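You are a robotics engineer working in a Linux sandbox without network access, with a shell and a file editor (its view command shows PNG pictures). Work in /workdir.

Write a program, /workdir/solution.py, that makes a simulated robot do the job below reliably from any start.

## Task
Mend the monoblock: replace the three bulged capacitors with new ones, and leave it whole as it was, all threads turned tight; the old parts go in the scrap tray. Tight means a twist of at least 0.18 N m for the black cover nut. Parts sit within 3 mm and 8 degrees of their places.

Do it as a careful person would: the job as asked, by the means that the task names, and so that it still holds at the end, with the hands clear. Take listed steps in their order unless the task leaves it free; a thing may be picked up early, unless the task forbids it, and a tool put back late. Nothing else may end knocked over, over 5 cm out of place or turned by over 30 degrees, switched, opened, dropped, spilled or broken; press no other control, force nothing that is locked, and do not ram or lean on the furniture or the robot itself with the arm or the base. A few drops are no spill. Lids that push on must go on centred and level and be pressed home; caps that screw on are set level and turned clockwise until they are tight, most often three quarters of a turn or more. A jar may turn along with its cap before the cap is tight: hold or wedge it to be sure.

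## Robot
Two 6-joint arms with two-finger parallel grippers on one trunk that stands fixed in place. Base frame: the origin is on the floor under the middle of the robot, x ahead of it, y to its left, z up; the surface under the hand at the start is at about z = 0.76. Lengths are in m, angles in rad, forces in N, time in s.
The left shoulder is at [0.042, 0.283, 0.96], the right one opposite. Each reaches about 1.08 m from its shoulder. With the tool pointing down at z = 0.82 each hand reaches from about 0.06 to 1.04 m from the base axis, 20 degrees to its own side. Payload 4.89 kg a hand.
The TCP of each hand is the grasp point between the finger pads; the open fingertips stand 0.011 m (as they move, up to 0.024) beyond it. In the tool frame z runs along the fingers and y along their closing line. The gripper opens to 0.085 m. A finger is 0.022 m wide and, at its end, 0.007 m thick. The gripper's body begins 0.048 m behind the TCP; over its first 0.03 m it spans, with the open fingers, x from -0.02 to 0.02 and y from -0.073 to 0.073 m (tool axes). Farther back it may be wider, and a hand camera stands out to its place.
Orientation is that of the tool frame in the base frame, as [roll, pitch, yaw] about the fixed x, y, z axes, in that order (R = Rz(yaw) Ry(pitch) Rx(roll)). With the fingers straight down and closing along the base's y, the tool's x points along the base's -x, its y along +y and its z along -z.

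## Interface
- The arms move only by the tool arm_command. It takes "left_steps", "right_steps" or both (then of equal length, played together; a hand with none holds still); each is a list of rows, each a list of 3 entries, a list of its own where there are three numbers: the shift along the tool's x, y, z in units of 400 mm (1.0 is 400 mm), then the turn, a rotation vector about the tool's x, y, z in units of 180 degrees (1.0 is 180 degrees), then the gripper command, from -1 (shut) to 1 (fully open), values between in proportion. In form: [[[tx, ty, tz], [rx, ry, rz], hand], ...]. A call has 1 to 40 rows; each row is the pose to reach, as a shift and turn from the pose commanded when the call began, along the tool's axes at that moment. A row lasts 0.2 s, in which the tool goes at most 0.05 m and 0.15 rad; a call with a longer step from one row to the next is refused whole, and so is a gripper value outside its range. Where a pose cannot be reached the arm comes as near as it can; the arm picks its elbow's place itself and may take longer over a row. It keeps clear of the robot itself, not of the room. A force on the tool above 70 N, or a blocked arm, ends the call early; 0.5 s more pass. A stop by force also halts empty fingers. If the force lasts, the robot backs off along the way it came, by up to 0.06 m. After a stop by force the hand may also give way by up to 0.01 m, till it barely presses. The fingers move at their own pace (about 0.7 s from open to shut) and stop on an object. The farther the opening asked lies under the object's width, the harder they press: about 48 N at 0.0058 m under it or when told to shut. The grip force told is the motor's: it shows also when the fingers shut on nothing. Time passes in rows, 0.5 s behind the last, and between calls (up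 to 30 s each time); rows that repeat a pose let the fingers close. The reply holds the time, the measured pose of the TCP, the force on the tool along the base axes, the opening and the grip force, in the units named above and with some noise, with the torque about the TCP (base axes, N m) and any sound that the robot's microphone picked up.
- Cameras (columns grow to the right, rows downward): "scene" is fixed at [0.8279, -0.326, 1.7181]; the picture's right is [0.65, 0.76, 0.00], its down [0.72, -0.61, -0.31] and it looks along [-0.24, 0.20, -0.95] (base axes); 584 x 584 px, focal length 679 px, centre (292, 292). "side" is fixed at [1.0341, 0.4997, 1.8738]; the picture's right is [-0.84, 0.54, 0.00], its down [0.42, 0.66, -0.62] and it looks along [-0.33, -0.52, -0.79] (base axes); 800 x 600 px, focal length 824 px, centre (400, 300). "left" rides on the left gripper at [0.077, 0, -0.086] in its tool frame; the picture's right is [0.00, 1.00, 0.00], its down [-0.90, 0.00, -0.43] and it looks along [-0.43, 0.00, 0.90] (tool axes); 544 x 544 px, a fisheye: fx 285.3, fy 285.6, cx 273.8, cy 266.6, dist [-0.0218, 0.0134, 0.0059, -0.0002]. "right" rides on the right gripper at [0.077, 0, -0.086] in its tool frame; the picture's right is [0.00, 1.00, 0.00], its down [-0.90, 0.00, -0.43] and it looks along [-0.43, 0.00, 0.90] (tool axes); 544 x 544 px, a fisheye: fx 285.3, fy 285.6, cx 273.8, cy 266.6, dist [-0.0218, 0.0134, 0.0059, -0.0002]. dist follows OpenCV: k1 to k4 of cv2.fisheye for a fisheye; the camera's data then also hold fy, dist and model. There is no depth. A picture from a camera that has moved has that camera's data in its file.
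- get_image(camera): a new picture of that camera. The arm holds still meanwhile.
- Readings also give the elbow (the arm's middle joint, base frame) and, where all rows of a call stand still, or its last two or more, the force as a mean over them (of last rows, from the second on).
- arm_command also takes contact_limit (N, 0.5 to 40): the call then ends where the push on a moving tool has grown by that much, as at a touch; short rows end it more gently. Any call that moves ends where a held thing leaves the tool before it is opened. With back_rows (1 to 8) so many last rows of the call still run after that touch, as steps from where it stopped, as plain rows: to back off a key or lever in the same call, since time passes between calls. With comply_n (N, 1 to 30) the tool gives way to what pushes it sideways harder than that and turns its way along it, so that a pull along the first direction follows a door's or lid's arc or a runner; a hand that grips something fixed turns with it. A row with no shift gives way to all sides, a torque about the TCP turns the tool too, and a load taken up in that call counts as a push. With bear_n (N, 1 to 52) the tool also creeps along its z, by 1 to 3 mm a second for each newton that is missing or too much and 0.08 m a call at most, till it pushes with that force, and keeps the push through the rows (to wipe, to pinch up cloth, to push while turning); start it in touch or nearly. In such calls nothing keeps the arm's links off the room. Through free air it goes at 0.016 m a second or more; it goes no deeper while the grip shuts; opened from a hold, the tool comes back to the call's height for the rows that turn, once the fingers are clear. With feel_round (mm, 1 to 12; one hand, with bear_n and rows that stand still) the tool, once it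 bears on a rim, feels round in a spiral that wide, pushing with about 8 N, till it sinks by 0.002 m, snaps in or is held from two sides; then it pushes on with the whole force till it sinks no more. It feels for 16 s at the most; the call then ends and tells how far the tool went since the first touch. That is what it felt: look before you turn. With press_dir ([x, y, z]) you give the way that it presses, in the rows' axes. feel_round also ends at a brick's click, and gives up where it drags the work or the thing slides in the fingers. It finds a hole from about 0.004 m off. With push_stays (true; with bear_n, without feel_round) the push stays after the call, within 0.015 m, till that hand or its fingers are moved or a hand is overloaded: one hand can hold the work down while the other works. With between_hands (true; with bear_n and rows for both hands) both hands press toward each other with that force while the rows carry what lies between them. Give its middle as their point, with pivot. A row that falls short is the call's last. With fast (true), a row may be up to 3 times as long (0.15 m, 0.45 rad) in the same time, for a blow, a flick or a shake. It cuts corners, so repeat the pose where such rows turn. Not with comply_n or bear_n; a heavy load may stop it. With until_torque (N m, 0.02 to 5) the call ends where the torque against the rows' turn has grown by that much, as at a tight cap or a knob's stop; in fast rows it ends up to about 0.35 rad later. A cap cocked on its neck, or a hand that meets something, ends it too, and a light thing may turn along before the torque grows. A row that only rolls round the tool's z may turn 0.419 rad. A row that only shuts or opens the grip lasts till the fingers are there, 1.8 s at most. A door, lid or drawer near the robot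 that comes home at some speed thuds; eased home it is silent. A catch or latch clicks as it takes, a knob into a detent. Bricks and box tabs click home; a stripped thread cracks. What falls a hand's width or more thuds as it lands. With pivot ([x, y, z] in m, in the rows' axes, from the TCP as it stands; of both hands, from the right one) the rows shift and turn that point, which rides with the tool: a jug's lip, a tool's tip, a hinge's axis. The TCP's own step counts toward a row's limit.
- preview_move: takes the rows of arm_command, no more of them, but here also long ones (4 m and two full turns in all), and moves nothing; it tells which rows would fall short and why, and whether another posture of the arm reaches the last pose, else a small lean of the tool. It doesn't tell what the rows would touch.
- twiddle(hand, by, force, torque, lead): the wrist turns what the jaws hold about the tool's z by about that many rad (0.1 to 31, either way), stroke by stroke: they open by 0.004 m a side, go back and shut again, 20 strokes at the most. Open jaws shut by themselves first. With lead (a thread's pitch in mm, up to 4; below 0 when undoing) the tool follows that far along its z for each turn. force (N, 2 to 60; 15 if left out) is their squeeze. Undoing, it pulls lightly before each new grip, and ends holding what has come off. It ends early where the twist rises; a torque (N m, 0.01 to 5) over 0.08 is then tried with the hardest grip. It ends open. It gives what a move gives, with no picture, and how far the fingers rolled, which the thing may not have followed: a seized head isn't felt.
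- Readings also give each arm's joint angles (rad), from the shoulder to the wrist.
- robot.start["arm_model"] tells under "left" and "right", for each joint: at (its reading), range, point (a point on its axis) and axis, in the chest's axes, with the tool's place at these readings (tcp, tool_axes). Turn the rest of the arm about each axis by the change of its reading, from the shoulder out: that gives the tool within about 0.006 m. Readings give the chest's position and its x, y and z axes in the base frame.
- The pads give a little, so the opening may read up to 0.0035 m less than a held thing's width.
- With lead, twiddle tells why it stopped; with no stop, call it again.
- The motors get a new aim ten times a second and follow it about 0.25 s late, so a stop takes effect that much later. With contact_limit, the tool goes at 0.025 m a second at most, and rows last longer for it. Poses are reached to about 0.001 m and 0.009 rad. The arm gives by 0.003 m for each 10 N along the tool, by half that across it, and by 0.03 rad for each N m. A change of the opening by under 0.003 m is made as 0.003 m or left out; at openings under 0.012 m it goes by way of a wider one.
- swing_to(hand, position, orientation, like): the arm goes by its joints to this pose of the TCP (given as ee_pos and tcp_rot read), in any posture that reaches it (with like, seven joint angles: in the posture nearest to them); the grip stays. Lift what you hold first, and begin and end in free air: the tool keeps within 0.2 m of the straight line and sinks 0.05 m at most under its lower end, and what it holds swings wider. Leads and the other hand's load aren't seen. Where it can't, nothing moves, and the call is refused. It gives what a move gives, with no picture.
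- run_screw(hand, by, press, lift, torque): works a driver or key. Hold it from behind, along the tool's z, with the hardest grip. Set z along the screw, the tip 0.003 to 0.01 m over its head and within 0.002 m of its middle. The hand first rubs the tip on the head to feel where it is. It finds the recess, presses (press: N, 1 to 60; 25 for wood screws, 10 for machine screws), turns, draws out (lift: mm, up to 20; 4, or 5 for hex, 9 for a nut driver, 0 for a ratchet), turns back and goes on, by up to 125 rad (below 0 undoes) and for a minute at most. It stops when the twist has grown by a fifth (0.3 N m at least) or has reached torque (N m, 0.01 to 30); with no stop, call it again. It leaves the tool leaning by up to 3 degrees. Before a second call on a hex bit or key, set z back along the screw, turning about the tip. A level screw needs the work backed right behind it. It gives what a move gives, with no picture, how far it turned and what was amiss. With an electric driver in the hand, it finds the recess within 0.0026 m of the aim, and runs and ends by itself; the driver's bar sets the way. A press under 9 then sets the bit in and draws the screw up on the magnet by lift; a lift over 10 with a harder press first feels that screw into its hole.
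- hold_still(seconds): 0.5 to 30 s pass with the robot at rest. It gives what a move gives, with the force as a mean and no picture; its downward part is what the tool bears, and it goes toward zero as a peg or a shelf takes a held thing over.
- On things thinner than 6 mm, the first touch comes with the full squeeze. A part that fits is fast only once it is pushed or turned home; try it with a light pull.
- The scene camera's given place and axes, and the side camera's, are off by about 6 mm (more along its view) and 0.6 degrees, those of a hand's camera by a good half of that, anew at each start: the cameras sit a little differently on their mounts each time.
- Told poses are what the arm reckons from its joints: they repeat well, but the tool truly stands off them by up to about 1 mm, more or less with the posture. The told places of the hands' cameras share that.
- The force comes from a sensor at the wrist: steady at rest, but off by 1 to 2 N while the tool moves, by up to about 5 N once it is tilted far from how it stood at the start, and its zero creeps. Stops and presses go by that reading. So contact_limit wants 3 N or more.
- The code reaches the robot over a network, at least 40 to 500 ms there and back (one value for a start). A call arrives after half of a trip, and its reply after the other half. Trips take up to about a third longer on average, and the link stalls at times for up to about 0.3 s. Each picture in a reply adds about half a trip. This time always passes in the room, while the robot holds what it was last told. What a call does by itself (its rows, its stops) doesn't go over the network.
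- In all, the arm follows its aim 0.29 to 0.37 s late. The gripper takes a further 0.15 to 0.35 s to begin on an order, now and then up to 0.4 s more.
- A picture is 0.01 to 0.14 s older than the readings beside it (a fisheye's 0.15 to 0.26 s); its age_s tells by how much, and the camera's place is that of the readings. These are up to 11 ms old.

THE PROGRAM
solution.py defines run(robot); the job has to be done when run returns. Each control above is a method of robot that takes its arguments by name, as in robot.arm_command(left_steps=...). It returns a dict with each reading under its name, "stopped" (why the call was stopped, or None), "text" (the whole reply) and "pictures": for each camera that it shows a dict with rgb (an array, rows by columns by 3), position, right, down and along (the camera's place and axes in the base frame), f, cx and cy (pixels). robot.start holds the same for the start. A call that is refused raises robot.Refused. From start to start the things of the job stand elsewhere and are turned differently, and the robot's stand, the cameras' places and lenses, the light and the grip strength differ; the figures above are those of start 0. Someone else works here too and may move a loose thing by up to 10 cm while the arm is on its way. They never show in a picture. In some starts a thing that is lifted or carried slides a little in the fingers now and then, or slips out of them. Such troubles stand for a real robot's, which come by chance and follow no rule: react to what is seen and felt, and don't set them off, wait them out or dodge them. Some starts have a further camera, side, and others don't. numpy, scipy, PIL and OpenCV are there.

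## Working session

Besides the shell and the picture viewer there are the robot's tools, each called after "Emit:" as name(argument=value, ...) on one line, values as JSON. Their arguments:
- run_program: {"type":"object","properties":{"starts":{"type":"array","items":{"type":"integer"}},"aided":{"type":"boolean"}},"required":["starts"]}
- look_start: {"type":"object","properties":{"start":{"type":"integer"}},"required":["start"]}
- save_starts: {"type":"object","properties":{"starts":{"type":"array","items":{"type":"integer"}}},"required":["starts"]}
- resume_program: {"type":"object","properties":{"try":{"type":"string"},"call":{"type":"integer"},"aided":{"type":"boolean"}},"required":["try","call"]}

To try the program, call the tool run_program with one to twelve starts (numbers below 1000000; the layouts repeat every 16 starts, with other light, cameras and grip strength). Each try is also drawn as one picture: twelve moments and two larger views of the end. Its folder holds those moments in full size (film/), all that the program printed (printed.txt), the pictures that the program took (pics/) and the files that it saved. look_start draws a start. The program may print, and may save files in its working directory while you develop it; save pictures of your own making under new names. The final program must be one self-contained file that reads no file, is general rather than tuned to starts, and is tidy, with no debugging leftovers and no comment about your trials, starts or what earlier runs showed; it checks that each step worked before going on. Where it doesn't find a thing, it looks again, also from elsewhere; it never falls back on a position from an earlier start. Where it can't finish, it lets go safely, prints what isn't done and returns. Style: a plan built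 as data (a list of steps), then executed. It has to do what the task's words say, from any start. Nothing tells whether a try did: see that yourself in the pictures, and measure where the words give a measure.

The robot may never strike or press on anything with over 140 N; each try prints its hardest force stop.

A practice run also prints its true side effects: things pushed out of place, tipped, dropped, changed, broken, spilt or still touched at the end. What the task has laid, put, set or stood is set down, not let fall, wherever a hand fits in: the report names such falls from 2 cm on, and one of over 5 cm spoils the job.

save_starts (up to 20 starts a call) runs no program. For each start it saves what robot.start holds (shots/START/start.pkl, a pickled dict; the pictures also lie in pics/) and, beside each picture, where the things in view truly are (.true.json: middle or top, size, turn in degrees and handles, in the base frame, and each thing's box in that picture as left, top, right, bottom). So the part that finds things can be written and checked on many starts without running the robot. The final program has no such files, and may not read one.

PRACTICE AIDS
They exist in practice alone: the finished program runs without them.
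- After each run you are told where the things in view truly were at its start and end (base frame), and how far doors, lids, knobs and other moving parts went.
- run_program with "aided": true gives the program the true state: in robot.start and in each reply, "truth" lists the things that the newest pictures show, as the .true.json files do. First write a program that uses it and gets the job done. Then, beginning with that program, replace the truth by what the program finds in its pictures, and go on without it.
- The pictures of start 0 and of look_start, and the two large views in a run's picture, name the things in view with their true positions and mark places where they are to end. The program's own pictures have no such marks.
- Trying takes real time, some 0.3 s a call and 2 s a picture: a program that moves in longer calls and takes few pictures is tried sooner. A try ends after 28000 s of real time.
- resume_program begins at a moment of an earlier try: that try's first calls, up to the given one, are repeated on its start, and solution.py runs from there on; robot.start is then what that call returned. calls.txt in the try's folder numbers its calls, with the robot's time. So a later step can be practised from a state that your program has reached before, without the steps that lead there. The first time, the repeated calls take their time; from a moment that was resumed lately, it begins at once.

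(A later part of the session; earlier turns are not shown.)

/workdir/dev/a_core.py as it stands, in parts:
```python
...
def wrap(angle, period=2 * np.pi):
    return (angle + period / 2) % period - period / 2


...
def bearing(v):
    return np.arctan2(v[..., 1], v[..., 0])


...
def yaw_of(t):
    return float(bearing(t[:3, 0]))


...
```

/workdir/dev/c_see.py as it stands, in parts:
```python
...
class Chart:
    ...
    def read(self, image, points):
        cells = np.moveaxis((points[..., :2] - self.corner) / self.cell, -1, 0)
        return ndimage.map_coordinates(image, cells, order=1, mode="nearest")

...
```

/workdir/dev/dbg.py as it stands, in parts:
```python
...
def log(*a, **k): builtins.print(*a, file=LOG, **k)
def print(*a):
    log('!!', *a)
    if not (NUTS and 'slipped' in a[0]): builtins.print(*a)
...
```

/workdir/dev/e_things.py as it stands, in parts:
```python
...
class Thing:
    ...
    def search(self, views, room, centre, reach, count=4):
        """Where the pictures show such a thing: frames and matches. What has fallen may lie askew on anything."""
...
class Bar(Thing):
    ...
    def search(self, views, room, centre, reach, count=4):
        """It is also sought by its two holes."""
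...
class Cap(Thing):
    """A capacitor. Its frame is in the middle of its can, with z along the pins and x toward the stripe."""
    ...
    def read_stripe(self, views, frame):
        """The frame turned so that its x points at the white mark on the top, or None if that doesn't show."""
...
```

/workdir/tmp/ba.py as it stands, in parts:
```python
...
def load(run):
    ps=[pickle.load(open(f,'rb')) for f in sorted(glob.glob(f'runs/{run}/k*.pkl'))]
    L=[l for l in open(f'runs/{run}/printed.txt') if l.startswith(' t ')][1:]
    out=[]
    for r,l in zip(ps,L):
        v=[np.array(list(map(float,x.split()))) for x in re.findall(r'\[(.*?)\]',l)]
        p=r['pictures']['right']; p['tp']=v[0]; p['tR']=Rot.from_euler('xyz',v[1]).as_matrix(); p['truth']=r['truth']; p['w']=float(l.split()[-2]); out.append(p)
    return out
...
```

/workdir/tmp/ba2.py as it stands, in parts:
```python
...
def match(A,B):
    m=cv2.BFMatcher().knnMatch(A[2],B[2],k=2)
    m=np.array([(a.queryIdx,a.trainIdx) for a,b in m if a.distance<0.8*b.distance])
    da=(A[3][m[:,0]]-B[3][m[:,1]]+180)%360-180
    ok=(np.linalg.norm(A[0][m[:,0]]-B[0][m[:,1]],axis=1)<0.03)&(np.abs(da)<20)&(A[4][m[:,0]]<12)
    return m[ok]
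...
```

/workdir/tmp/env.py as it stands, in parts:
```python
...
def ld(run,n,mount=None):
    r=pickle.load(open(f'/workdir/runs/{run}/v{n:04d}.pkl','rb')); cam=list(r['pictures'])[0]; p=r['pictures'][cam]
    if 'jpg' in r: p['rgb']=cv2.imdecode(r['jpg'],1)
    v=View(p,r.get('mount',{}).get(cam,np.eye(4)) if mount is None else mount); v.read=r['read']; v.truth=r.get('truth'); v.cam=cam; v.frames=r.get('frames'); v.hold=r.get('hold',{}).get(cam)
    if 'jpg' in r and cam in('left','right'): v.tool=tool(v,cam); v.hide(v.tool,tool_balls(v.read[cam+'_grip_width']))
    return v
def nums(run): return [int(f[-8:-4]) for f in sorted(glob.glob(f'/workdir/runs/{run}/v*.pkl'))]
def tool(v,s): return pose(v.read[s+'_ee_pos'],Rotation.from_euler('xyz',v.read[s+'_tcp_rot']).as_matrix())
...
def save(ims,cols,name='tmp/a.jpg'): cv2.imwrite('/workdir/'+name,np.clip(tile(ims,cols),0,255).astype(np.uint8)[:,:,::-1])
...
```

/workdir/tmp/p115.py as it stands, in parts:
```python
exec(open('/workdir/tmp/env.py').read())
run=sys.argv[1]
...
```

```bash
cd /workdir && cat > tmp/v115.py <<'EOF'
exec(open('/workdir/tmp/env.py').read())
run=sys.argv[1]; ims=[]
for f in sorted(glob.glob(f'runs/{run}/pics/*.png'),key=lambda f:int(f.split('/')[-1].split('_')[0])):
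    n=int(f.split('/')[-1].split('_')[0])
    if int(sys.argv[2])<=n<=int(sys.argv[3]):
        im=cv2.imread(f)[150:480,110:440,::-1].copy(); cv2.putText(im,str(n),(5,25),0,0.8,(255,255,0),2); ims.append(im)
print(len(ims)); save(ims[:30],6)
EOF
python3 tmp/v115.py 041_start115 485 700
```

```text
33
```

View /workdir/tmp/a.jpg

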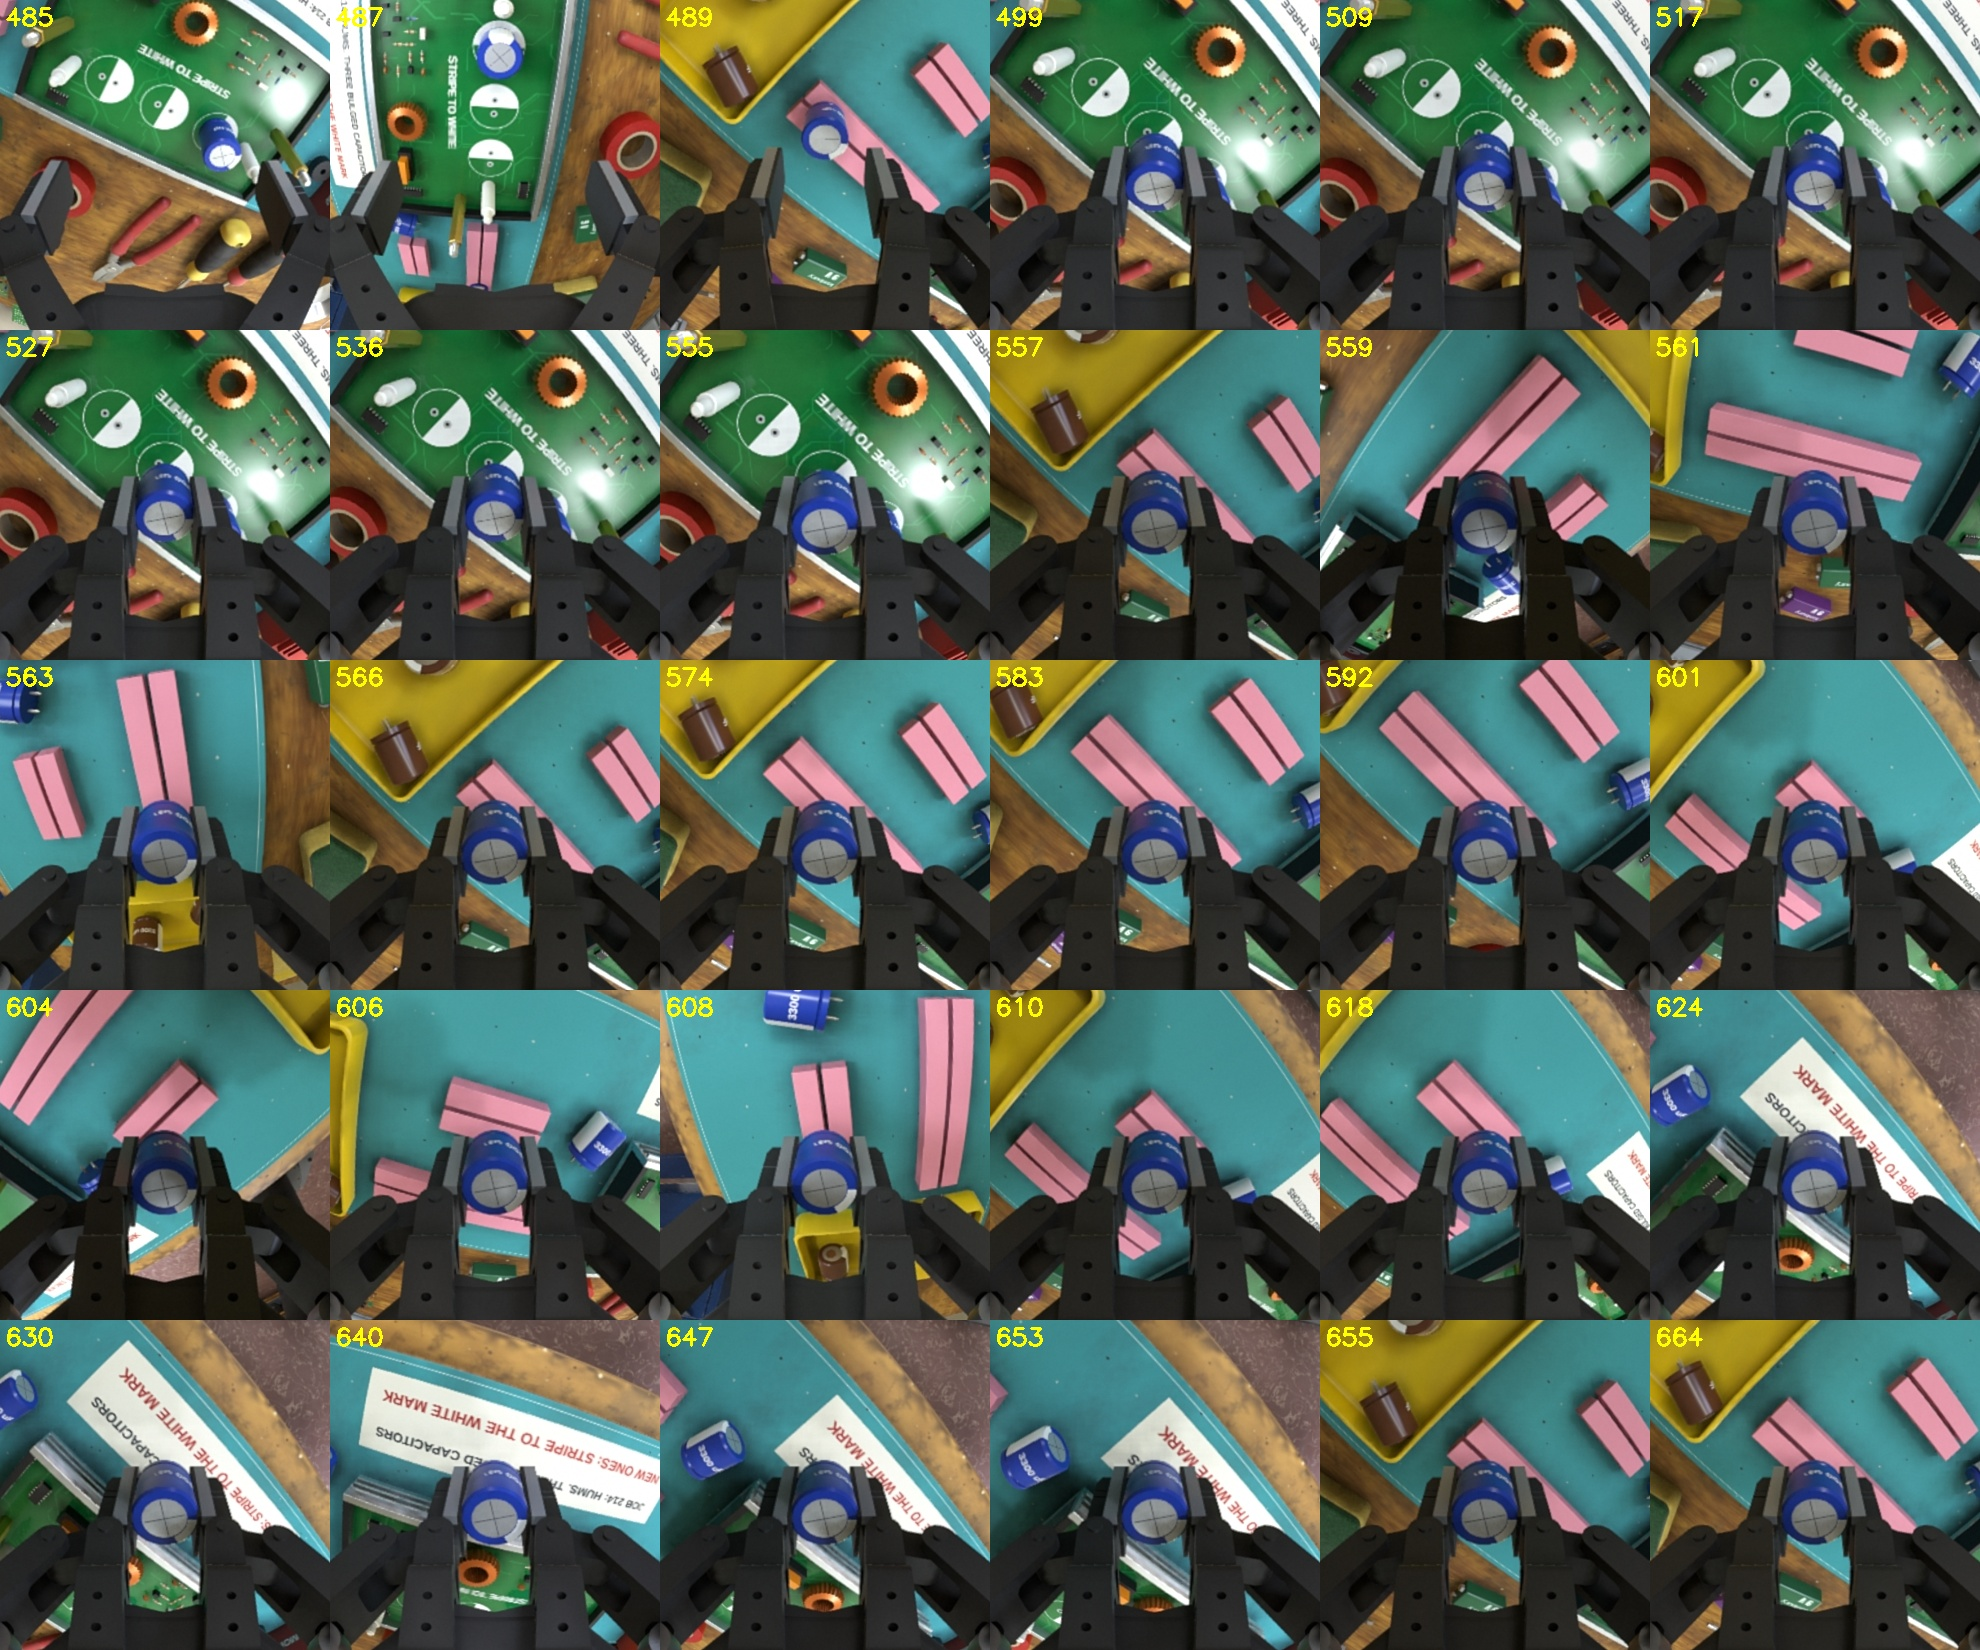

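```bash
cd /workdir && cat > tmp/ins.py <<'EOF'
exec(open('/workdir/tmp/env.py').read())
import re
for d in sorted(glob.glob('/workdir/runs/03[1-9]_*')):
    run=d.split('/')[-1]
    if not os.path.exists(d+'/log.txt'): continue
    L=open(d+'/log.txt').read().split('\n'); pic=None
    for i,l in enumerate(L):
        m=re.match(r'\s+\[(\d+)\] pic',l)
        if m: pic=int(m[1])
        if "'feel_round': 3" in l:
            low=L[i-2].split(); at=np.array(low[4:7],float); seat=[float(x) for x in re.findall(r'<(\S+) (\S+) (\S+) y(\S+)',L[i-1])[0]]
            went=re.search(r'touch: (\[.*?\])',l); went=np.array(eval(went[1]))*1000 if went else None
            try: v=ld(run,pic)
            except Exception: continue
            if not v.truth: continue
            est=v.tool@v.hold[1]
            caps=[t for t in v.truth if t['name']=='new capacitor']
            if not caps: continue
            t=min(caps,key=lambda t:np.linalg.norm(np.array(t['centre'])-est[:3,3]))
            if np.linalg.norm(np.array(t['centre'])-est[:3,3])>0.02: continue
            off=(np.array(t['centre'])+at-v.tool[:3,3]-seat[:3])[:2]*1000
            dur=float(l.split()[1])-float(low[1])
            print(run[:3],run[9:],pic,low[7],'lean %.2f'%np.arccos(-v.tool[2,2]),'off',off.round(1),'turn',[t[k] for k in t if 'turn' in k or 'yaw' in k],'went',went,'%.0fs'%dur,'SNAP' if 'snap' in l else 'snap2' if any('snap' in x for x in L[i+1:i+4]) else '-----')
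print(t)
EOF
python3 tmp/ins.py | cut -c1-150 | tail -100
```

```text
031 62 416 y-1.051 lean 0.01 off [-0.1  1. ] turn [-90.0] went [-0.1 -2.3 -2.2] 8s -----
031 62 424 y-1.044 lean 0.01 off [-0.7  0.6] turn [-89.0] went [ 1.   0.4 -5.7] 8s SNAP
031 62 523 y0.529 lean 0.06 off [ 0.2 -0.1] turn [-89.0] went [ 1.3  0.8 -5.2] 9s SNAP
031 62 637 y-2.351 lean 0.12 off [0.8 1.2] turn [-90.0] went [ 0.  -1.7 -6.1] 11s SNAP
031 64 409 y-0.786 lean 0.01 off [-0.1  0.4] turn [-90.0] went [-0.2 -1.8 -4. ] 9s -----
031 64 473 y-0.522 lean 0.12 off [-0.2  0.2] turn [-90.0] went [-0.4 -1.7 -2.9] 9s -----
031 64 483 y-0.522 lean 0.11 off [-0.7  0.6] turn [-90.0] went [ 1.2 -1.9 -7.1] 10s SNAP
031 64 574 y2.359 lean 0.20 off [ 1.6 -1.1] turn [-100.0] went [-1.8 -0.3 -1.8] 10s -----
031 64 583 y2.351 lean 0.19 off [ 1.5 -1.2] turn [-98.0] went [ -0.5  -0.1 -11.7] 12s SNAP
031 65 416 y2.091 lean 0.05 off [0.8 0.1] turn [-91.0] went [-0.3  1.2 -5.9] 8s SNAP
031 65 498 y2.613 lean 0.20 off [-0.2  0.3] turn [-90.0] went [ 0.   0.6 -5.2] 6s SNAP
031 65 584 y1.048 lean 0.12 off [-0.6 -0.6] turn [-90.0] went [ 1.   1.4 -5.8] 8s SNAP
031 66 431 y0.777 lean 0.19 off [-0.4 -1.4] turn [-90.0] went [ 0.4  0.8 -5.3] 9s SNAP
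031 66 518 y-2.620 lean 0.20 off [-0.7  0.3] turn [-91.0] went [ 0.5 -0.1 -5.3] 10s SNAP
031 66 613 y1.304 lean 0.00 off [ 0.1 -0.7] turn [-90.0] went [-0.1  1.3 -6.4] 8s SNAP
031 67 394 y1.050 lean 0.00 off [ 0.4 -0.8] turn [-90.0] went [ 0.8  0.7 -9.2] 10s SNAP
031 67 456 y0.788 lean 0.13 off [ 0.4 -1.2] turn [-91.0] went [  0.4   1.1 -10.8] 6s SNAP
031 67 544 y0.784 lean 0.07 off [-0.1 -1.9] turn [-90.0] went [  0.7   1.4 -12.8] 11s SNAP
031 68 403 y1.049 lean 0.06 off [ 0.8 -2. ] turn [-89.0] went [ 1.5  1.4 -6.4] 9s SNAP
031 68 464 y0.786 lean 0.00 off [-0.3 -2.8] turn [-90.0] went [ 1.   2.4 -7.3] 9s SNAP
031 68 548 y1.573 lean 0.01 off [ 0.6 -2.1] turn [-90.0] went [ 0.6  1.7 -5.7] 9s SNAP
031 69 390 y1.046 lean 0.00 off [ 0.1 -1.2] turn [-89.0] went [ 1.5  1.9 -6.1] 10s SNAP
031 69 476 y0.526 lean 0.00 off [-0.5 -0.5] turn [-89.0] went [-1.   0.4 -5.6] 10s SNAP
031 69 560 y1.046 lean 0.06 off [ 0.5 -0.9] turn [-90.0] went [ 0.3  1.1 -6.1] 8s SNAP
031 70 390 y1.048 lean 0.00 off [-0.8 -1.7] turn [-88.0] went [ 0.1  2.2 -7.1] 5s SNAP
031 70 452 y0.784 lean 0.12 off [-0.4 -0.5] turn [-90.0] went [ 0.7  1.  -5.8] 5s SNAP
031 70 537 y0.790 lean 0.01 off [0.3 0.4] turn [-89.0] went [ 0.5  0.8 -5.6] 6s SNAP
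031 71 383 y1.047 lean 0.06 off [ 0.1 -0.4] turn [-89.0] went [ 0.5  0.4 -5.5] 4s SNAP
031 71 451 y0.788 lean 0.12 off [ 0.4 -0.8] turn [-90.0] went [ 0.4  0.8 -6.6] 4s SNAP
031 71 547 y1.042 lean 0.01 off [ 0.3 -0.6] turn [-89.0] went [ 0.7  2.9 -6.6] 10s SNAP
031 73 385 y1.044 lean 0.00 off [-0.4 -2.3] turn [-90.0] went [ 0.5  1.5 -6.5] 9s SNAP
031 73 469 y-2.618 lean 0.06 off [1.1 0.3] turn [-90.0] went [-0.8 -0.5 -7. ] 10s SNAP
031 73 552 y0.786 lean 0.00 off [ 0.6 -2.3] turn [-90.0] went [ 1.5  2.  -6.2] 10s SNAP
034 102 390 y1.049 lean 0.01 off [-0.4 -0.6] turn [-90.0] went [ 1.4  0.1 -5.3] 9s SNAP
034 102 451 y0.789 lean 0.12 off [-0.3 -1. ] turn [-90.0] went [ 0.   1.1 -6.2] 8s SNAP
034 102 539 y0.788 lean 0.12 off [-0.8 -0.1] turn [-90.0] went [-0.9 -1.2 -3.5] 8s -----
034 105 385 y1.049 lean 0.00 off [-0.7 -2.2] turn [-90.0] went [ 0.   1.  -6.8] 5s SNAP
034 105 470 y2.353 lean 0.06 off [ 0.4 -1.2] turn [-90.0] went [-0.5  0.9 -5.9] 8s SNAP
034 105 554 y-2.090 lean 0.06 off [0.1 0. ] turn [-89.0] went [-0.1 -2.3 -2.8] 8s -----
034 105 564 y-2.093 lean 0.05 off [0.  0.9] turn [-89.0] went [-0.6 -0.8 -6.6] 5s SNAP
034 107 446 y1.312 lean 0.06 off [ 0.2 -1.3] turn [-89.0] went [ 0.   1.9 -7.5] 9s SNAP
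034 107 509 y-0.519 lean 0.06 off [-0.5  0.7] turn [-89.0] went [ 0.7  0.1 -8.5] 8s SNAP
034 107 622 y-2.088 lean 0.00 off [-0.2  0.3] turn [-91.0] went [ -0.1  -0.8 -12.4] 11s SNAP
034 72 391 y1.048 lean 0.00 off [-0.2 -1. ] turn [-89.0] went [ 1.4  0.7 -5.4] 10s SNAP
034 72 480 y-0.524 lean 0.20 off [0.3 0.2] turn [-89.0] went [ 0.3 -0.9 -6. ] 6s SNAP
034 72 589 y-1.046 lean 0.06 off [-0.2  0.6] turn [-90.0] went [ 1.3 -0.3 -5.2] 10s SNAP
034 74 386 y2.086 lean 0.06 off [ 1.5 -0.3] turn [-91.0] went [ 0.3  1.5 -6.1] 8s SNAP
034 74 476 y0.520 lean 0.00 off [ 1.  -1.2] turn [-91.0] went [ 0.5  0.5 -6. ] 5s SNAP
034 74 563 y0.784 lean 0.01 off [ 0.4 -1.1] turn [-89.0] went [ 0.5  0.5 -5.5] 5s SNAP
034 76 385 y1.042 lean 0.01 off [-0.1 -1.6] turn [-90.0] went [ 0.1  1.5 -7.8] 4s SNAP
034 76 471 y-0.524 lean 0.06 off [-0.2 -0.4] turn [-89.0] went [ 0.  -0.8 -6.7] 9s SNAP
034 76 561 y-2.351 lean 0.20 off [ 1.  -0.3] turn [-91.0] went [ -0.3  -0.3 -11.2] 11s SNAP
034 77 365 y1.046 lean 0.06 off [-0.1 -2.1] turn [-90.0] went [-0.2  1.9 -6.6] 8s SNAP
034 77 424 y0.785 lean 0.12 off [-0.4 -1.9] turn [-90.0] went [ 0.7  1.3 -6.3] 8s SNAP
034 77 511 y1.051 lean 0.00 off [-0.1 -1.6] turn [-90.0] went [ 0.3  1.  -6.6] 4s SNAP
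034 78 409 y-0.793 lean 0.06 off [-0.7  1.3] turn [-89.0] went [ 0.3 -0.7 -6. ] 9s SNAP
034 78 502 y0.521 lean 0.00 off [-0.4 -0.1] turn [-89.0] went [ 0.7  0.7 -5.9] 8s SNAP
034 78 600 y0.784 lean 0.00 off [-0.4  0.1] turn [-89.0] went [ 0.9  1.  -2.7] 18s -----
034 78 610 y0.782 lean 0.02 off [-1.2 -0.5] turn [-90.0] went [ 0.1  0.8 -5.8] 8s SNAP
034 84 385 y1.046 lean 0.06 off [-0.3 -0.9] turn [-88.0] went [ 1.1  1.1 -6.1] 9s SNAP
034 84 469 y1.050 lean 0.01 off [-0.9 -1. ] turn [-90.0] went [ 0.6  1.6 -7.4] 5s SNAP
034 84 620 y-1.832 lean 0.00 off [-0.3  0.3] turn [-90.0] went [-1.7  1.4 -4. ] 11s -----
038 105 382 y1.044 lean 0.00 off [-0.1 -1.3] turn [-88.0] went [ 1.6  0.7 -5.6] 10s SNAP
038 105 467 y2.357 lean 0.06 off [ 0.7 -1.8] turn [-90.0] went [-0.6  0.7 -6.2] 8s SNAP
038 105 553 y1.308 lean 0.00 off [ 0.2 -2.5] turn [-90.0] went [-0.3  1.9 -5.7] 8s SNAP
038 32 388 y-0.775 lean 0.00 off [-0.7  0.6] turn [-89.0] went [-2.2  0.  -2.6] 10s snap2
038 32 453 y-0.782 lean 0.12 off [0.1 1.2] turn [-90.0] went [ 0.1 -1.  -9.1] 8s SNAP
038 32 548 y-2.350 lean 0.20 off [1.  1.5] turn [-89.0] went [-1.2 -1.9 -2. ] 8s snap2
038 37 384 y1.053 lean 0.00 off [ 0.2 -1.8] turn [-89.0] went [ 1.2  1.7 -8.7] 10s SNAP
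038 37 477 y-0.520 lean 0.00 off [-0.3  1.1] turn [-90.0] went [ 0.7 -0.1 -6.2] 8s SNAP
038 37 563 y0.787 lean 0.12 off [-0.2 -1.8] turn [-90.0] went [  1.1   1.9 -11. ] 10s SNAP
038 45 369 y1.039 lean 0.06 off [ 0.5 -1.6] turn [-89.0] went [ 2.   0.7 -6.5] 9s SNAP
038 45 429 y0.784 lean 0.12 off [ 0.8 -2.7] turn [-89.0] went [-0.1  1.2 -8.1] 5s SNAP
038 45 515 y1.046 lean 0.00 off [ 0.5 -2.2] turn [-90.0] went [  0.3   2.2 -13.1] 11s SNAP
038 54 391 y1.042 lean 0.01 off [-0.1 -0.9] turn [-87.0] went [ 2.2  1.6 -6.5] 10s snap2
038 54 475 y0.787 lean 0.12 off [-1.2 -1. ] turn [-80.0] went [-0.1 -0.3  0.3] 17s -----
038 54 485 y0.773 lean 0.11 off [-1.  -1.2] turn [-81.0] went [-0.1 -6.4 -1.7] 18s -----
038 54 492 y0.789 lean 0.12 off [-0.6 -0.9] turn [-81.0] went [-4.5 -4.4 -1.5] 17s -----
038 54 607 y-2.622 lean 0.00 off [ 0.7 -0.2] turn [-91.0] went [-0.3 -0.6 -6.5] 4s SNAP
038 54 691 y1.311 lean 0.00 off [ 0.1 -1.8] turn [-90.0] went [-0.8 -0.7 -2.6] 8s snap2
038 64 379 y-0.787 lean 0.00 off [0.4 0.9] turn [-91.0] went [  0.9  -1.6 -12.5] 11s SNAP
038 64 446 y-0.786 lean 0.12 off [-0.6  0.7] turn [-91.0] went [  1.2  -0.7 -10.6] 10s SNAP
038 64 537 y-2.348 lean 0.00 off [-0.3  0.1] turn [-102.0] went [-2.2  1.6 -0.2] 6s -----
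038 64 547 y-2.357 lean 0.01 off [ 1.8 -0.2] turn [-102.0] went [  1.7   3.4 -13.1] 13s -----
038 64 595 y1.308 lean 0.06 off [ 1.  -1.4] turn [-86.0] went [ -0.4  -0.2 -13.3] 13s SNAP
038 79 388 y1.042 lean 0.00 off [-0.1 -1. ] turn [-90.0] went [ 0.5  0.9 -8.2] 8s SNAP
038 79 451 y0.784 lean 0.12 off [ 0.1 -0.5] turn [-90.0] went [  0.8   1.3 -10.3] 10s SNAP
038 79 535 y0.787 lean 0.06 off [-0.5 -0.6] turn [-89.0] went [  0.4   0.6 -11.3] 6s SNAP
038 85 389 y1.046 lean 0.00 off [-0.1 -1.2] turn [-90.0] went [ 0.4  1.2 -7.8] 6s SNAP
038 85 499 y0.524 lean 0.06 off [-0.2 -0.1] turn [-91.0] went [-1.4  1.1 -3.6] 11s snap2
038 85 588 y1.046 lean 0.06 off [-0.8 -1.4] turn [-90.0] went [-0.1  3.1 -2.9] 9s snap2
039 32 389 y-0.786 lean 0.01 off [-1.   1.5] turn [-90.0] went [-0.2 -1.  -6.1] 10s SNAP
039 32 450 y-0.781 lean 0.12 off [0.2 0.5] turn [-89.0] went [  0.6  -0.1 -10.1] 11s SNAP
039 32 550 y-2.092 lean 0.06 off [0.5 0.8] turn [-91.0] went [ 1.1 -1.4 -5.8] 10s SNAP
{'name': 'new capacitor', 'centre': [0.76, -0.054, 0.83], 'size': [0.025, 0.025, 0.037], 'yaw': -91.0, 'tilt': 1, 'foot_top_z': [0.811, 0.849]}
```

```bash
cd /workdir && cat > tmp/ins2.py <<'EOF'
exec(open('/workdir/tmp/env.py').read())
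import re
cases=[]
for d in sorted(glob.glob('/workdir/runs/0[23][0-9]_*')):
    run=d.split('/')[-1]
    if not os.path.exists(d+'/log.txt'): continue
    L=open(d+'/log.txt').read().split('\n'); pics=[]
    for i,l in enumerate(L):
        m=re.match(r'\s+\[(\d+)\] pic',l)
        if m: pics.append(int(m[1]))
        if 'examine' in l and 'True' in l: ex=pics[-3:]; first=True
        if "'feel_round': 3" in l and first:
            first=False
            try: v=ld(run,pics[-1]); vs=[ld(run,n) for n in ex]
            except Exception: continue
            if v.truth and v.hold: cases.append((run,ex,pics[-1]))
pickle.dump(cases,open('tmp/stripe_cases.pkl','wb')); print(len(cases))
EOF
python3 tmp/ins2.py; cat > tmp/ins3.py <<'EOF'
exec(open('/workdir/tmp/env.py').read())
cases=pickle.load(open('tmp/stripe_cases.pkl','rb')); cap=Cap('blue'); R=[]
def near(v,p):
    return min([t for t in v.truth if t['name']=='new capacitor'],key=lambda t:np.linalg.norm(np.array(t['centre'])-p))
def err(f,t): return np.nan if f is None else np.degrees(wrap(yaw_of(f)-np.radians(t['yaw'])-np.pi))
for run,ex,n in cases:
    v=ld(run,n); vs=[ld(run,k) for k in ex]; nxt=ld(run,[k for k in nums(run) if k>ex[-1]][0])
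    fr=min([f for nm,f in nxt.frames if nm=='new capacitor' and f is not None],key=lambda f:np.linalg.norm(f[:2,3]-vs[1].tool[:2,3]))
    try: t0=near(vs[1],fr[:3,3]); est=v.tool@v.hold[1]; t1=near(v,est[:3,3])
    except ValueError: continue
    v.usable[:]=1
    r=[err(fr,t0),err(cap.read_stripe(vs,fr),t0),*[err(cap.read_stripe([w],fr),t0) for w in vs],err(est,t1),err(cap.read_stripe([v],est),t1),np.degrees(bearing(v.hold[1][:3,0]))]
    R.append(r)
    if np.nanmax(np.abs(np.array(r)[[1,5,6]]))>3.5: print(run,ex,n,np.round(r,1))
R=np.array(R); print(np.nanstd(R,0),np.isnan(R).mean(0))
EOF
python3 tmp/ins3.py
```

```text
220
021_start0 [588, 590, 592] 608 [ -0.4  -0.4   1.2   2.5  -3.7  -0.2   6.5 -45. ]
021_start17 [749, 751, 753] 768 [ -0.8  -0.8  -3.3   2.   -0.8  -0.5   5.6 -60. ]
021_start17 [821, 823, 825] 842 [ -0.   -0.    4.5  -3.9  -0.6   0.4   4.8 135. ]
021_start18 [730, 732, 734] 748 [  -0.4   -0.4    0.3   -4.6    3.3    3.  -100.8  120. ]
021_start19 [469, 471, 473] 487 [ 0.9  0.8  5.8 -3.1 -1.9  0.7 -7.6 45. ]
021_start19 [532, 534, 536] 550 [ -0.2  -0.2  -2.4  -4.3   4.9  -0.1  -4.7 119.5]
021_start20 [709, 711, 713] 728 [ -0.8  -0.8  -0.4  -5.7   4.1  -1.   -7.7 120. ]
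021_start22 [528, 530, 532] 546 [  0.3   0.3   0.7  -4.8   4.9   0.4  -4.6 120. ]
021_start28 [498, 500, 502] 516 [ 0.1  0.1 -1.5 -3.4  4.8 -0.1 -4.4 45.2]
021_start28 [591, 593, 595] 612 [ -0.1  -0.1  -0.    4.   -3.3  -0.2   4.  -60. ]
021_start7 [754, 756, 758] 775 [  0.    0.   -3.4   3.2   1.4   0.2   6.4 -45. ]
027_start32 [389, 391, 393] 407 [ -0.2  -0.2   0.3  -4.3   3.8  -0.7  -6.2 134.4]
027_start32 [448, 450, 452] 469 [  0.1   0.1   0.   -4.3   4.4   0.2 -12.4 120. ]
027_start32 [536, 538, 540] 557 [   0.8    0.8   -2.4    5.2   -0.6    0.6    5.1 -150. ]
027_start32 [585, 587, 589] 604 [ -0.6  -0.6  -0.9  -4.3   3.3  -0.3   6.9 165. ]
027_start33 [474, 476, 478] 494 [ 0.7  0.8  0.1 -4.1  4.9  0.2 -9.8 60. ]
027_start35 [394, 396, 398] 414 [ 0.2  0.2  0.1 -5.4  4.3 -0.2 -8.2 45. ]
027_start36 [576, 578, 580] 597 [  0.9   0.9   1.4   4.3  -1.8  -0.    7.7 -45.1]
027_start37 [420, 422, 424] 438 [-0.4 -0.4 -0.4 -4.7  3.3 -1.  -4.8 45. ]
027_start37 [501, 503, 505] 519 [ -0.6  -0.6  -0.   -5.4   3.7  -0.2 -12.2 120. ]
027_start40 [457, 459, 461] 478 [-1.6 -1.7 -2.3 -5.5  3.  -1.1 -7.  60.5]
027_start41 [399, 401, 403] 419 [-0.5 -0.5 -1.2 -4.6  4.9 -6.6 -7.9 45. ]
027_start41 [463, 465, 467] 481 [ -0.3  -0.3  -3.6   3.9  -0.3  -0.1   5.1 -60.5]
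027_start46 [969, 971, 973] 990 [  0.3   0.3   0.    4.6  -3.2   6.2   6.3 -45.1]
027_start47 [467, 469, 471] 488 [ 1.7  1.7  0.1 -4.1 10.5  0.7 -5.6 60. ]
027_start47 [555, 557, 559] 576 [  0.3   0.3  -1.3  -4.2   5.4   0.    4.  134.9]
028_start38 [371, 373, 375] 389 [ -0.7  -0.6  -1.1  -5.1   4.9  -0.2   4.3 150. ]
028_start38 [433, 435, 437] 451 [ -1.4  -1.4  -3.   -4.    3.2  -0.4  -4.1 134.8]
028_start39 [390, 392, 394] 409 [  1.8   1.8   0.   -3.7   9.2   3.2  -4.3 150. ]
028_start39 [451, 453, 455] 469 [ -0.6  -0.6  -2.2  -5.    4.5  -0.    3.6 134.8]
028_start39 [542, 544, 546] 563 [ -0.2  -0.2  -1.2  -4.6   4.2  -0.2   4.  135. ]
028_start42 [429, 431, 433] 447 [ -0.4  -0.4  -0.1  -4.9   3.3  -1.2  -4.9 134.8]
028_start42 [511, 513, 515] 532 [ -0.6  -0.6  -3.1   3.6  -1.4  -1.    5.8 -45. ]
028_start43 [568, 570, 572] 587 [  0.1   0.1  -0.4  -3.9   5.7   2.    3.5 165. ]
028_start43 [630, 632, 634] 648 [-0.3 -0.3  0.5 -4.6  4.7 -0.9 -6.  60. ]
028_start43 [714, 716, 718] 732 [  0.    0.   -3.    4.1   1.2   0.1   7.4 -45. ]
028_start45 [549, 551, 553] 567 [  0.4   0.4  -1.3  -1.4   3.7   0.8   7.  149.5]
028_start46 [391, 393, 395] 413 [-1.  -1.  -0.6 -5.1  2.5 -1.3 -4.1 30.2]
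028_start46 [582, 584, 586] 600 [ -0.5  -0.5  -0.1  -4.5   2.9  -1.1  -4.7 120. ]
028_start46 [615, 617, 619] 633 [  0.    0.   -0.2   3.9  -3.    1.    7.3 -45. ]
028_start50 [463, 465, 467] 481 [  -0.3   -0.3   -3.     4.6   -1.9   -0.3    4.9 -120. ]
028_start57 [362, 364, 366] 380 [ -0.   -0.   -1.   -4.5   4.4  -0.3  -4.6 150. ]
029_start38 [366, 368, 370] 384 [ -0.5  -0.6  -0.7  -5.6   4.9   0.2  -4.9 150. ]
029_start38 [429, 431, 433] 447 [ -1.1  -1.1  -1.8  -5.3   3.   -1.3  -3.7 134.8]
029_start43 [564, 566, 568] 583 [ -0.3  -0.3  -7.3   3.8   5.3  -0.8   5.1 164.7]
029_start43 [892, 894, 896] 912 [  -3.5   -3.5   -9.2    2.7   -0.1   -3.3    7.6 -120. ]
029_start43 [1188, 1190, 1192] 1206 [  -1.6   -1.6   -8.1    2.7    1.9   -1.6    8.2 -150. ]
029_start44 [395, 397, 399] 416 [  0.3   0.3  -0.1  -3.8   4.   -0.9   5.7 150. ]
029_start44 [479, 481, 483] 500 [  0.1   0.1  -1.1  -3.8   4.3  -0.1   5.3 134.9]
029_start46 [400, 402, 404] 418 [   0.6    0.6   -3.3    4.7    1.8    0.8   10.  -134.4]
029_start46 [494, 496, 498] 520 [-0.6 -0.6 -1.8 -4.2  3.9 -4.4 -5.2 45. ]
029_start48 [362, 364, 366] 381 [-0.4 -0.4 -0.6 -4.5  4.1 -0.3 -5.4 45. ]
029_start48 [423, 425, 427] 444 [-0.5 -0.5 -1.9 -3.1  4.7  0.  -4.4 45.2]
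029_start48 [517, 519, 521] 538 [ -0.4  -0.4  -1.5   3.4  -3.5  -1.2   4.9 -45. ]
029_start49 [411, 413, 415] 430 [-0.1 -0.1 -0.5 -3.3  3.6 -0.2 -4.2 60. ]
029_start51 [426, 428, 430] 447 [ -0.6  -0.6  -0.4  -4.5   3.1 -10.3  -2.6 134.8]
029_start52 [390, 392, 394] 409 [  0.1   0.   -3.2   4.3   0.2   0.6   4.8 -45.6]
029_start52 [565, 567, 569] 584 [ -1.2  -1.2  -2.   -4.6   3.   -0.9  -4.3 134.9]
029_start53 [465, 467, 469] 484 [ -1.2  -1.2  -0.7  -5.    2.4  -0.9  -7.5 120. ]
029_start59 [456, 458, 460] 475 [ -0.8  -0.8   0.4  -5.4   3.5  -1.   -4.  150. ]
029_start59 [537, 539, 541] 561 [ -1.2  -1.2   1.   -6.5   2.3  -1.3 -11.1 120. ]
029_start59 [664, 666, 668] 682 [  0.6   0.6  -2.7   4.7   0.4   0.9   4.9 -45. ]
030_start43 [481, 483, 485] 500 [-0.9 -0.9  1.6 -5.2  1.8 -1.1 -9.1 60. ]
030_start43 [590, 592, 594] 608 [  0.8   0.8  -2.2   4.7  -0.5   1.1   9.  -45. ]
030_start54 [475, 477, 479] 494 [ -0.   -0.    1.8  -4.1   2.5  -0.1  -5.1 120. ]
030_start55 [469, 471, 473] 489 [ -0.9  -0.9  -1.   -4.9   2.6   0.1 -13.6 119.5]
030_start58 [420, 422, 424] 438 [ -0.1  -0.1  -0.7  -3.8   3.5  -0.3  -5.  134.8]
030_start60 [414, 416, 418] 434 [ 0.   0.   2.5 -5.3  2.2 -0.2 -4.9 45.2]
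030_start60 [509, 511, 513] 530 [-0.9 -0.9  0.6 -5.3  1.8 -1.  -4.7 60.2]
030_start61 [474, 476, 478] 495 [-0.2 -0.2  2.9 -5.3  0.5  0.  -6.  30. ]
030_start61 [539, 541, 543] 560 [ -0.9  -1.   -2.3  -4.9   3.7  -0.  -13.9 119.8]
030_start61 [629, 631, 633] 647 [ -1.2  -1.2  -1.9  -5.    2.8  -1.3  60.2 164.9]
030_start63 [368, 370, 372] 387 [ -0.5  -0.5   0.7  -5.7   2.6  -0.9  -3.7 150. ]
030_start75 [530, 532, 534] 548 [  0.4   0.4   2.4  -5.6   2.1   0.9 -33.6 149.8]
030_start75 [709, 711, 713] 727 [  0.3   0.3   1.5  -4.3   3.    0.  -10.   60. ]
030_start75 [745, 747, 749] 764 [  0.1   0.1  -2.2   4.3  -1.5   0.1  10.3 -45. ]
031_start62 [503, 505, 507] 523 [ -0.7  -0.7   1.4  -5.3   2.2  -0.7  -5.1 120. ]
031_start62 [618, 620, 622] 637 [  1.    1.   -1.2   6.   -1.4   0.2   9.4 -45.2]
031_start64 [389, 391, 393] 409 [ 0.8  0.8  3.  -4.2  2.4  0.4 -5.  45. ]
031_start64 [455, 457, 459] 473 [ 0.2  0.2  3.  -5.1  1.9  0.1 -5.8 60.2]
031_start64 [556, 558, 560] 574 [   0.4    0.4   -1.6    4.9   -2.2   10.2    3.4 -134.4]
031_start65 [480, 482, 484] 498 [  -0.3   -0.3   -3.1    3.9   -1.1   -0.3    8.7 -119.5]
031_start65 [566, 568, 570] 584 [  0.5   0.5   0.8  -3.7   4.1  -0.   -3.7 149.8]
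031_start66 [412, 414, 416] 431 [ -0.5  -0.5   1.4  -5.4   2.5  -0.5  -7.1 134.4]
031_start66 [499, 501, 503] 518 [  0.7   0.7  -2.1   4.6  -1.2   0.9   5.8 -60.5]
031_start67 [373, 375, 377] 394 [ -0.   -0.    2.5  -5.    2.   -0.3  -5.  150. ]
031_start67 [437, 439, 441] 456 [  0.4   0.4   2.5  -5.3   3.3   1.   -5.5 134.8]
031_start68 [382, 384, 386] 403 [ -0.8  -0.8  -0.2  -5.5   2.9  -0.9  -7.  150. ]
031_start68 [530, 532, 534] 548 [  0.3   0.3   0.4  -3.7   3.9   0.1   3.6 180. ]
031_start69 [369, 371, 373] 390 [ -0.2  -0.2   1.8  -4.6   2.   -1.6  -4.  150. ]
031_start70 [368, 370, 372] 390 [ -0.3  -0.3   1.5  -5.2   2.8  -2.   -4.9 150. ]
031_start70 [434, 436, 438] 452 [  0.3   0.3   1.3  -3.3   2.6  -0.1  -4.2 134.8]
031_start73 [451, 453, 455] 469 [ -0.   -0.   -3.    4.1  -1.3   0.4   8.2 -60. ]
034_start102 [370, 372, 374] 390 [  0.1   0.1   1.1  -5.2   3.2   0.1  -9.3 150. ]
034_start107 [491, 493, 495] 509 [-0.8 -0.8  2.3 -5.7  0.4 -1.  -7.9 60. ]
034_start107 [604, 606, 608] 622 [  1.6   1.6  -1.1   5.6   1.6   1.4   3.7 -30. ]
034_start76 [367, 369, 371] 385 [  0.1   0.1   0.5  -3.4   3.2  -0.3   4.7 150. ]
034_start76 [450, 452, 454] 471 [-1.5 -1.6 -1.8 -5.4  2.  -1.  -5.6 60. ]
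034_start76 [543, 545, 547] 561 [  1.    1.    0.1   5.4  -2.1   1.2   6.3 -45.6]
034_start77 [344, 346, 348] 365 [ -0.6  -0.6   2.6  -5.2   0.9  -0.1  -5.7 150. ]
034_start77 [405, 407, 409] 424 [ -0.2  -0.2  -0.3  -4.1   3.4  -0.   -4.1 134.8]
034_start78 [391, 393, 395] 409 [-1.5 -1.4  0.4 -7.1  2.  -1.4 -7.5 45.1]
034_start84 [367, 369, 371] 385 [  0.1   0.1   0.8  -4.6   3.4  -2.  -12.  150. ]
038_start32 [369, 371, 373] 388 [-0.4 -0.4  1.7 -4.6  1.5 -0.4 -4.7 45. ]
038_start32 [527, 529, 531] 548 [  0.9   0.9  -0.8   4.4  -1.7  -0.5  10.3 -45.6]
038_start37 [364, 366, 368] 384 [  0.3   0.3   2.5  -4.4   2.7  -1.2  -4.7 150. ]
038_start37 [459, 461, 463] 477 [ 0.3  0.3  1.8 -5.   3.4  0.3 -5.1 60. ]
038_start45 [351, 353, 355] 369 [ -1.   -1.    3.6  -5.5  -0.7  -1.4  -8.4 150. ]
038_start45 [494, 496, 498] 515 [ -0.1  -0.1   1.   -4.6   3.4  -0.1  -7.8 150. ]
038_start54 [373, 375, 377] 391 [  0.7   0.7   3.9  -4.1   2.1  -3.2   5.2 150. ]
038_start54 [456, 458, 460] 475 [ -0.6  -0.5   1.1  -5.1   2.7  -9.9  -2.2 134.8]
038_start54 [589, 591, 593] 607 [  0.3   0.3  -2.5   4.2  -0.7   0.8   6.4 -60. ]
038_start64 [361, 363, 365] 379 [ 0.6  0.6  3.2 -4.5  2.   0.8 -3.8 45. ]
038_start64 [428, 430, 432] 446 [ 1.   1.   3.6 -5.1  2.8  1.1 -3.7 45.2]
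038_start64 [519, 521, 523] 537 [  0.5   0.5  -1.2   3.8  -2.3  12.5   9.5 -45. ]
038_start64 [575, 577, 579] 595 [ -3.7  -3.7  -2.7  -8.3  -1.9  -4.   -4.6 165. ]
038_start85 [481, 483, 485] 499 [ -0.2  -0.2   1.5  -4.3   2.1   1.   -4.  120. ]
038_start85 [568, 570, 572] 588 [ -0.6  -0.6   0.6  -3.2   1.1  -0.1   3.7 150. ]
039_start32 [529, 531, 533] 550 [  0.6   0.6  -1.2   3.7  -1.9   1.2   7.4 -30. ]
[ 0.7133  0.7146  2.1514  3.6762  2.3501  1.8355  9.6206 90.2303] [0.     0.     0.     0.     0.     0.     0.0136 0.    ]
```

```bash
cd /workdir && cat > tmp/ins4.py <<'EOF'
exec(open('/workdir/tmp/env.py').read())
from collections import defaultdict
D=defaultdict(list)
for run,ex,n in pickle.load(open('tmp/stripe_cases.pkl','rb')):
    v=ld(run,n); est=v.tool@v.hold[1]
    try: t=min([t for t in v.truth if t['name']=='new capacitor'],key=lambda t:np.linalg.norm(np.array(t['centre'])-est[:3,3]))
    except ValueError: continue
    e=np.degrees(wrap(yaw_of(est)-np.radians(t['yaw'])-np.pi)); b=int(round(np.degrees(bearing(v.hold[1][:3,0]))/15))*15%180
    D[b].append((e,v.read[v.cam+'_grip_width']*1000))
for b in sorted(D):
    a=np.array(D[b]); big=np.abs(a[:,0])>4; print(b,len(a),'yaw err sd %.1f max %.1f'%(a[:,0].std(),np.abs(a[:,0]).max()),'width %.2f'%a[~big,1].mean(),a[big].round(1).tolist())
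EOF
python3 tmp/ins4.py
```

```text
0 2 yaw err sd 0.6 max 1.0 width 24.85 []
30 14 yaw err sd 1.1 max 2.7 width 24.84 []
45 22 yaw err sd 2.8 max 10.2 width 24.85 [[-6.6, 24.8], [-4.4, 24.8], [10.2, 24.4]]
60 17 yaw err sd 0.9 max 3.3 width 24.79 []
120 28 yaw err sd 0.9 max 3.0 width 24.81 []
135 68 yaw err sd 2.5 max 12.5 width 24.84 [[6.2, 24.8], [-10.3, 24.3], [-9.9, 24.4], [12.5, 24.4]]
150 54 yaw err sd 1.0 max 3.2 width 24.80 []
165 15 yaw err sd 1.2 max 4.0 width 24.79 []
```

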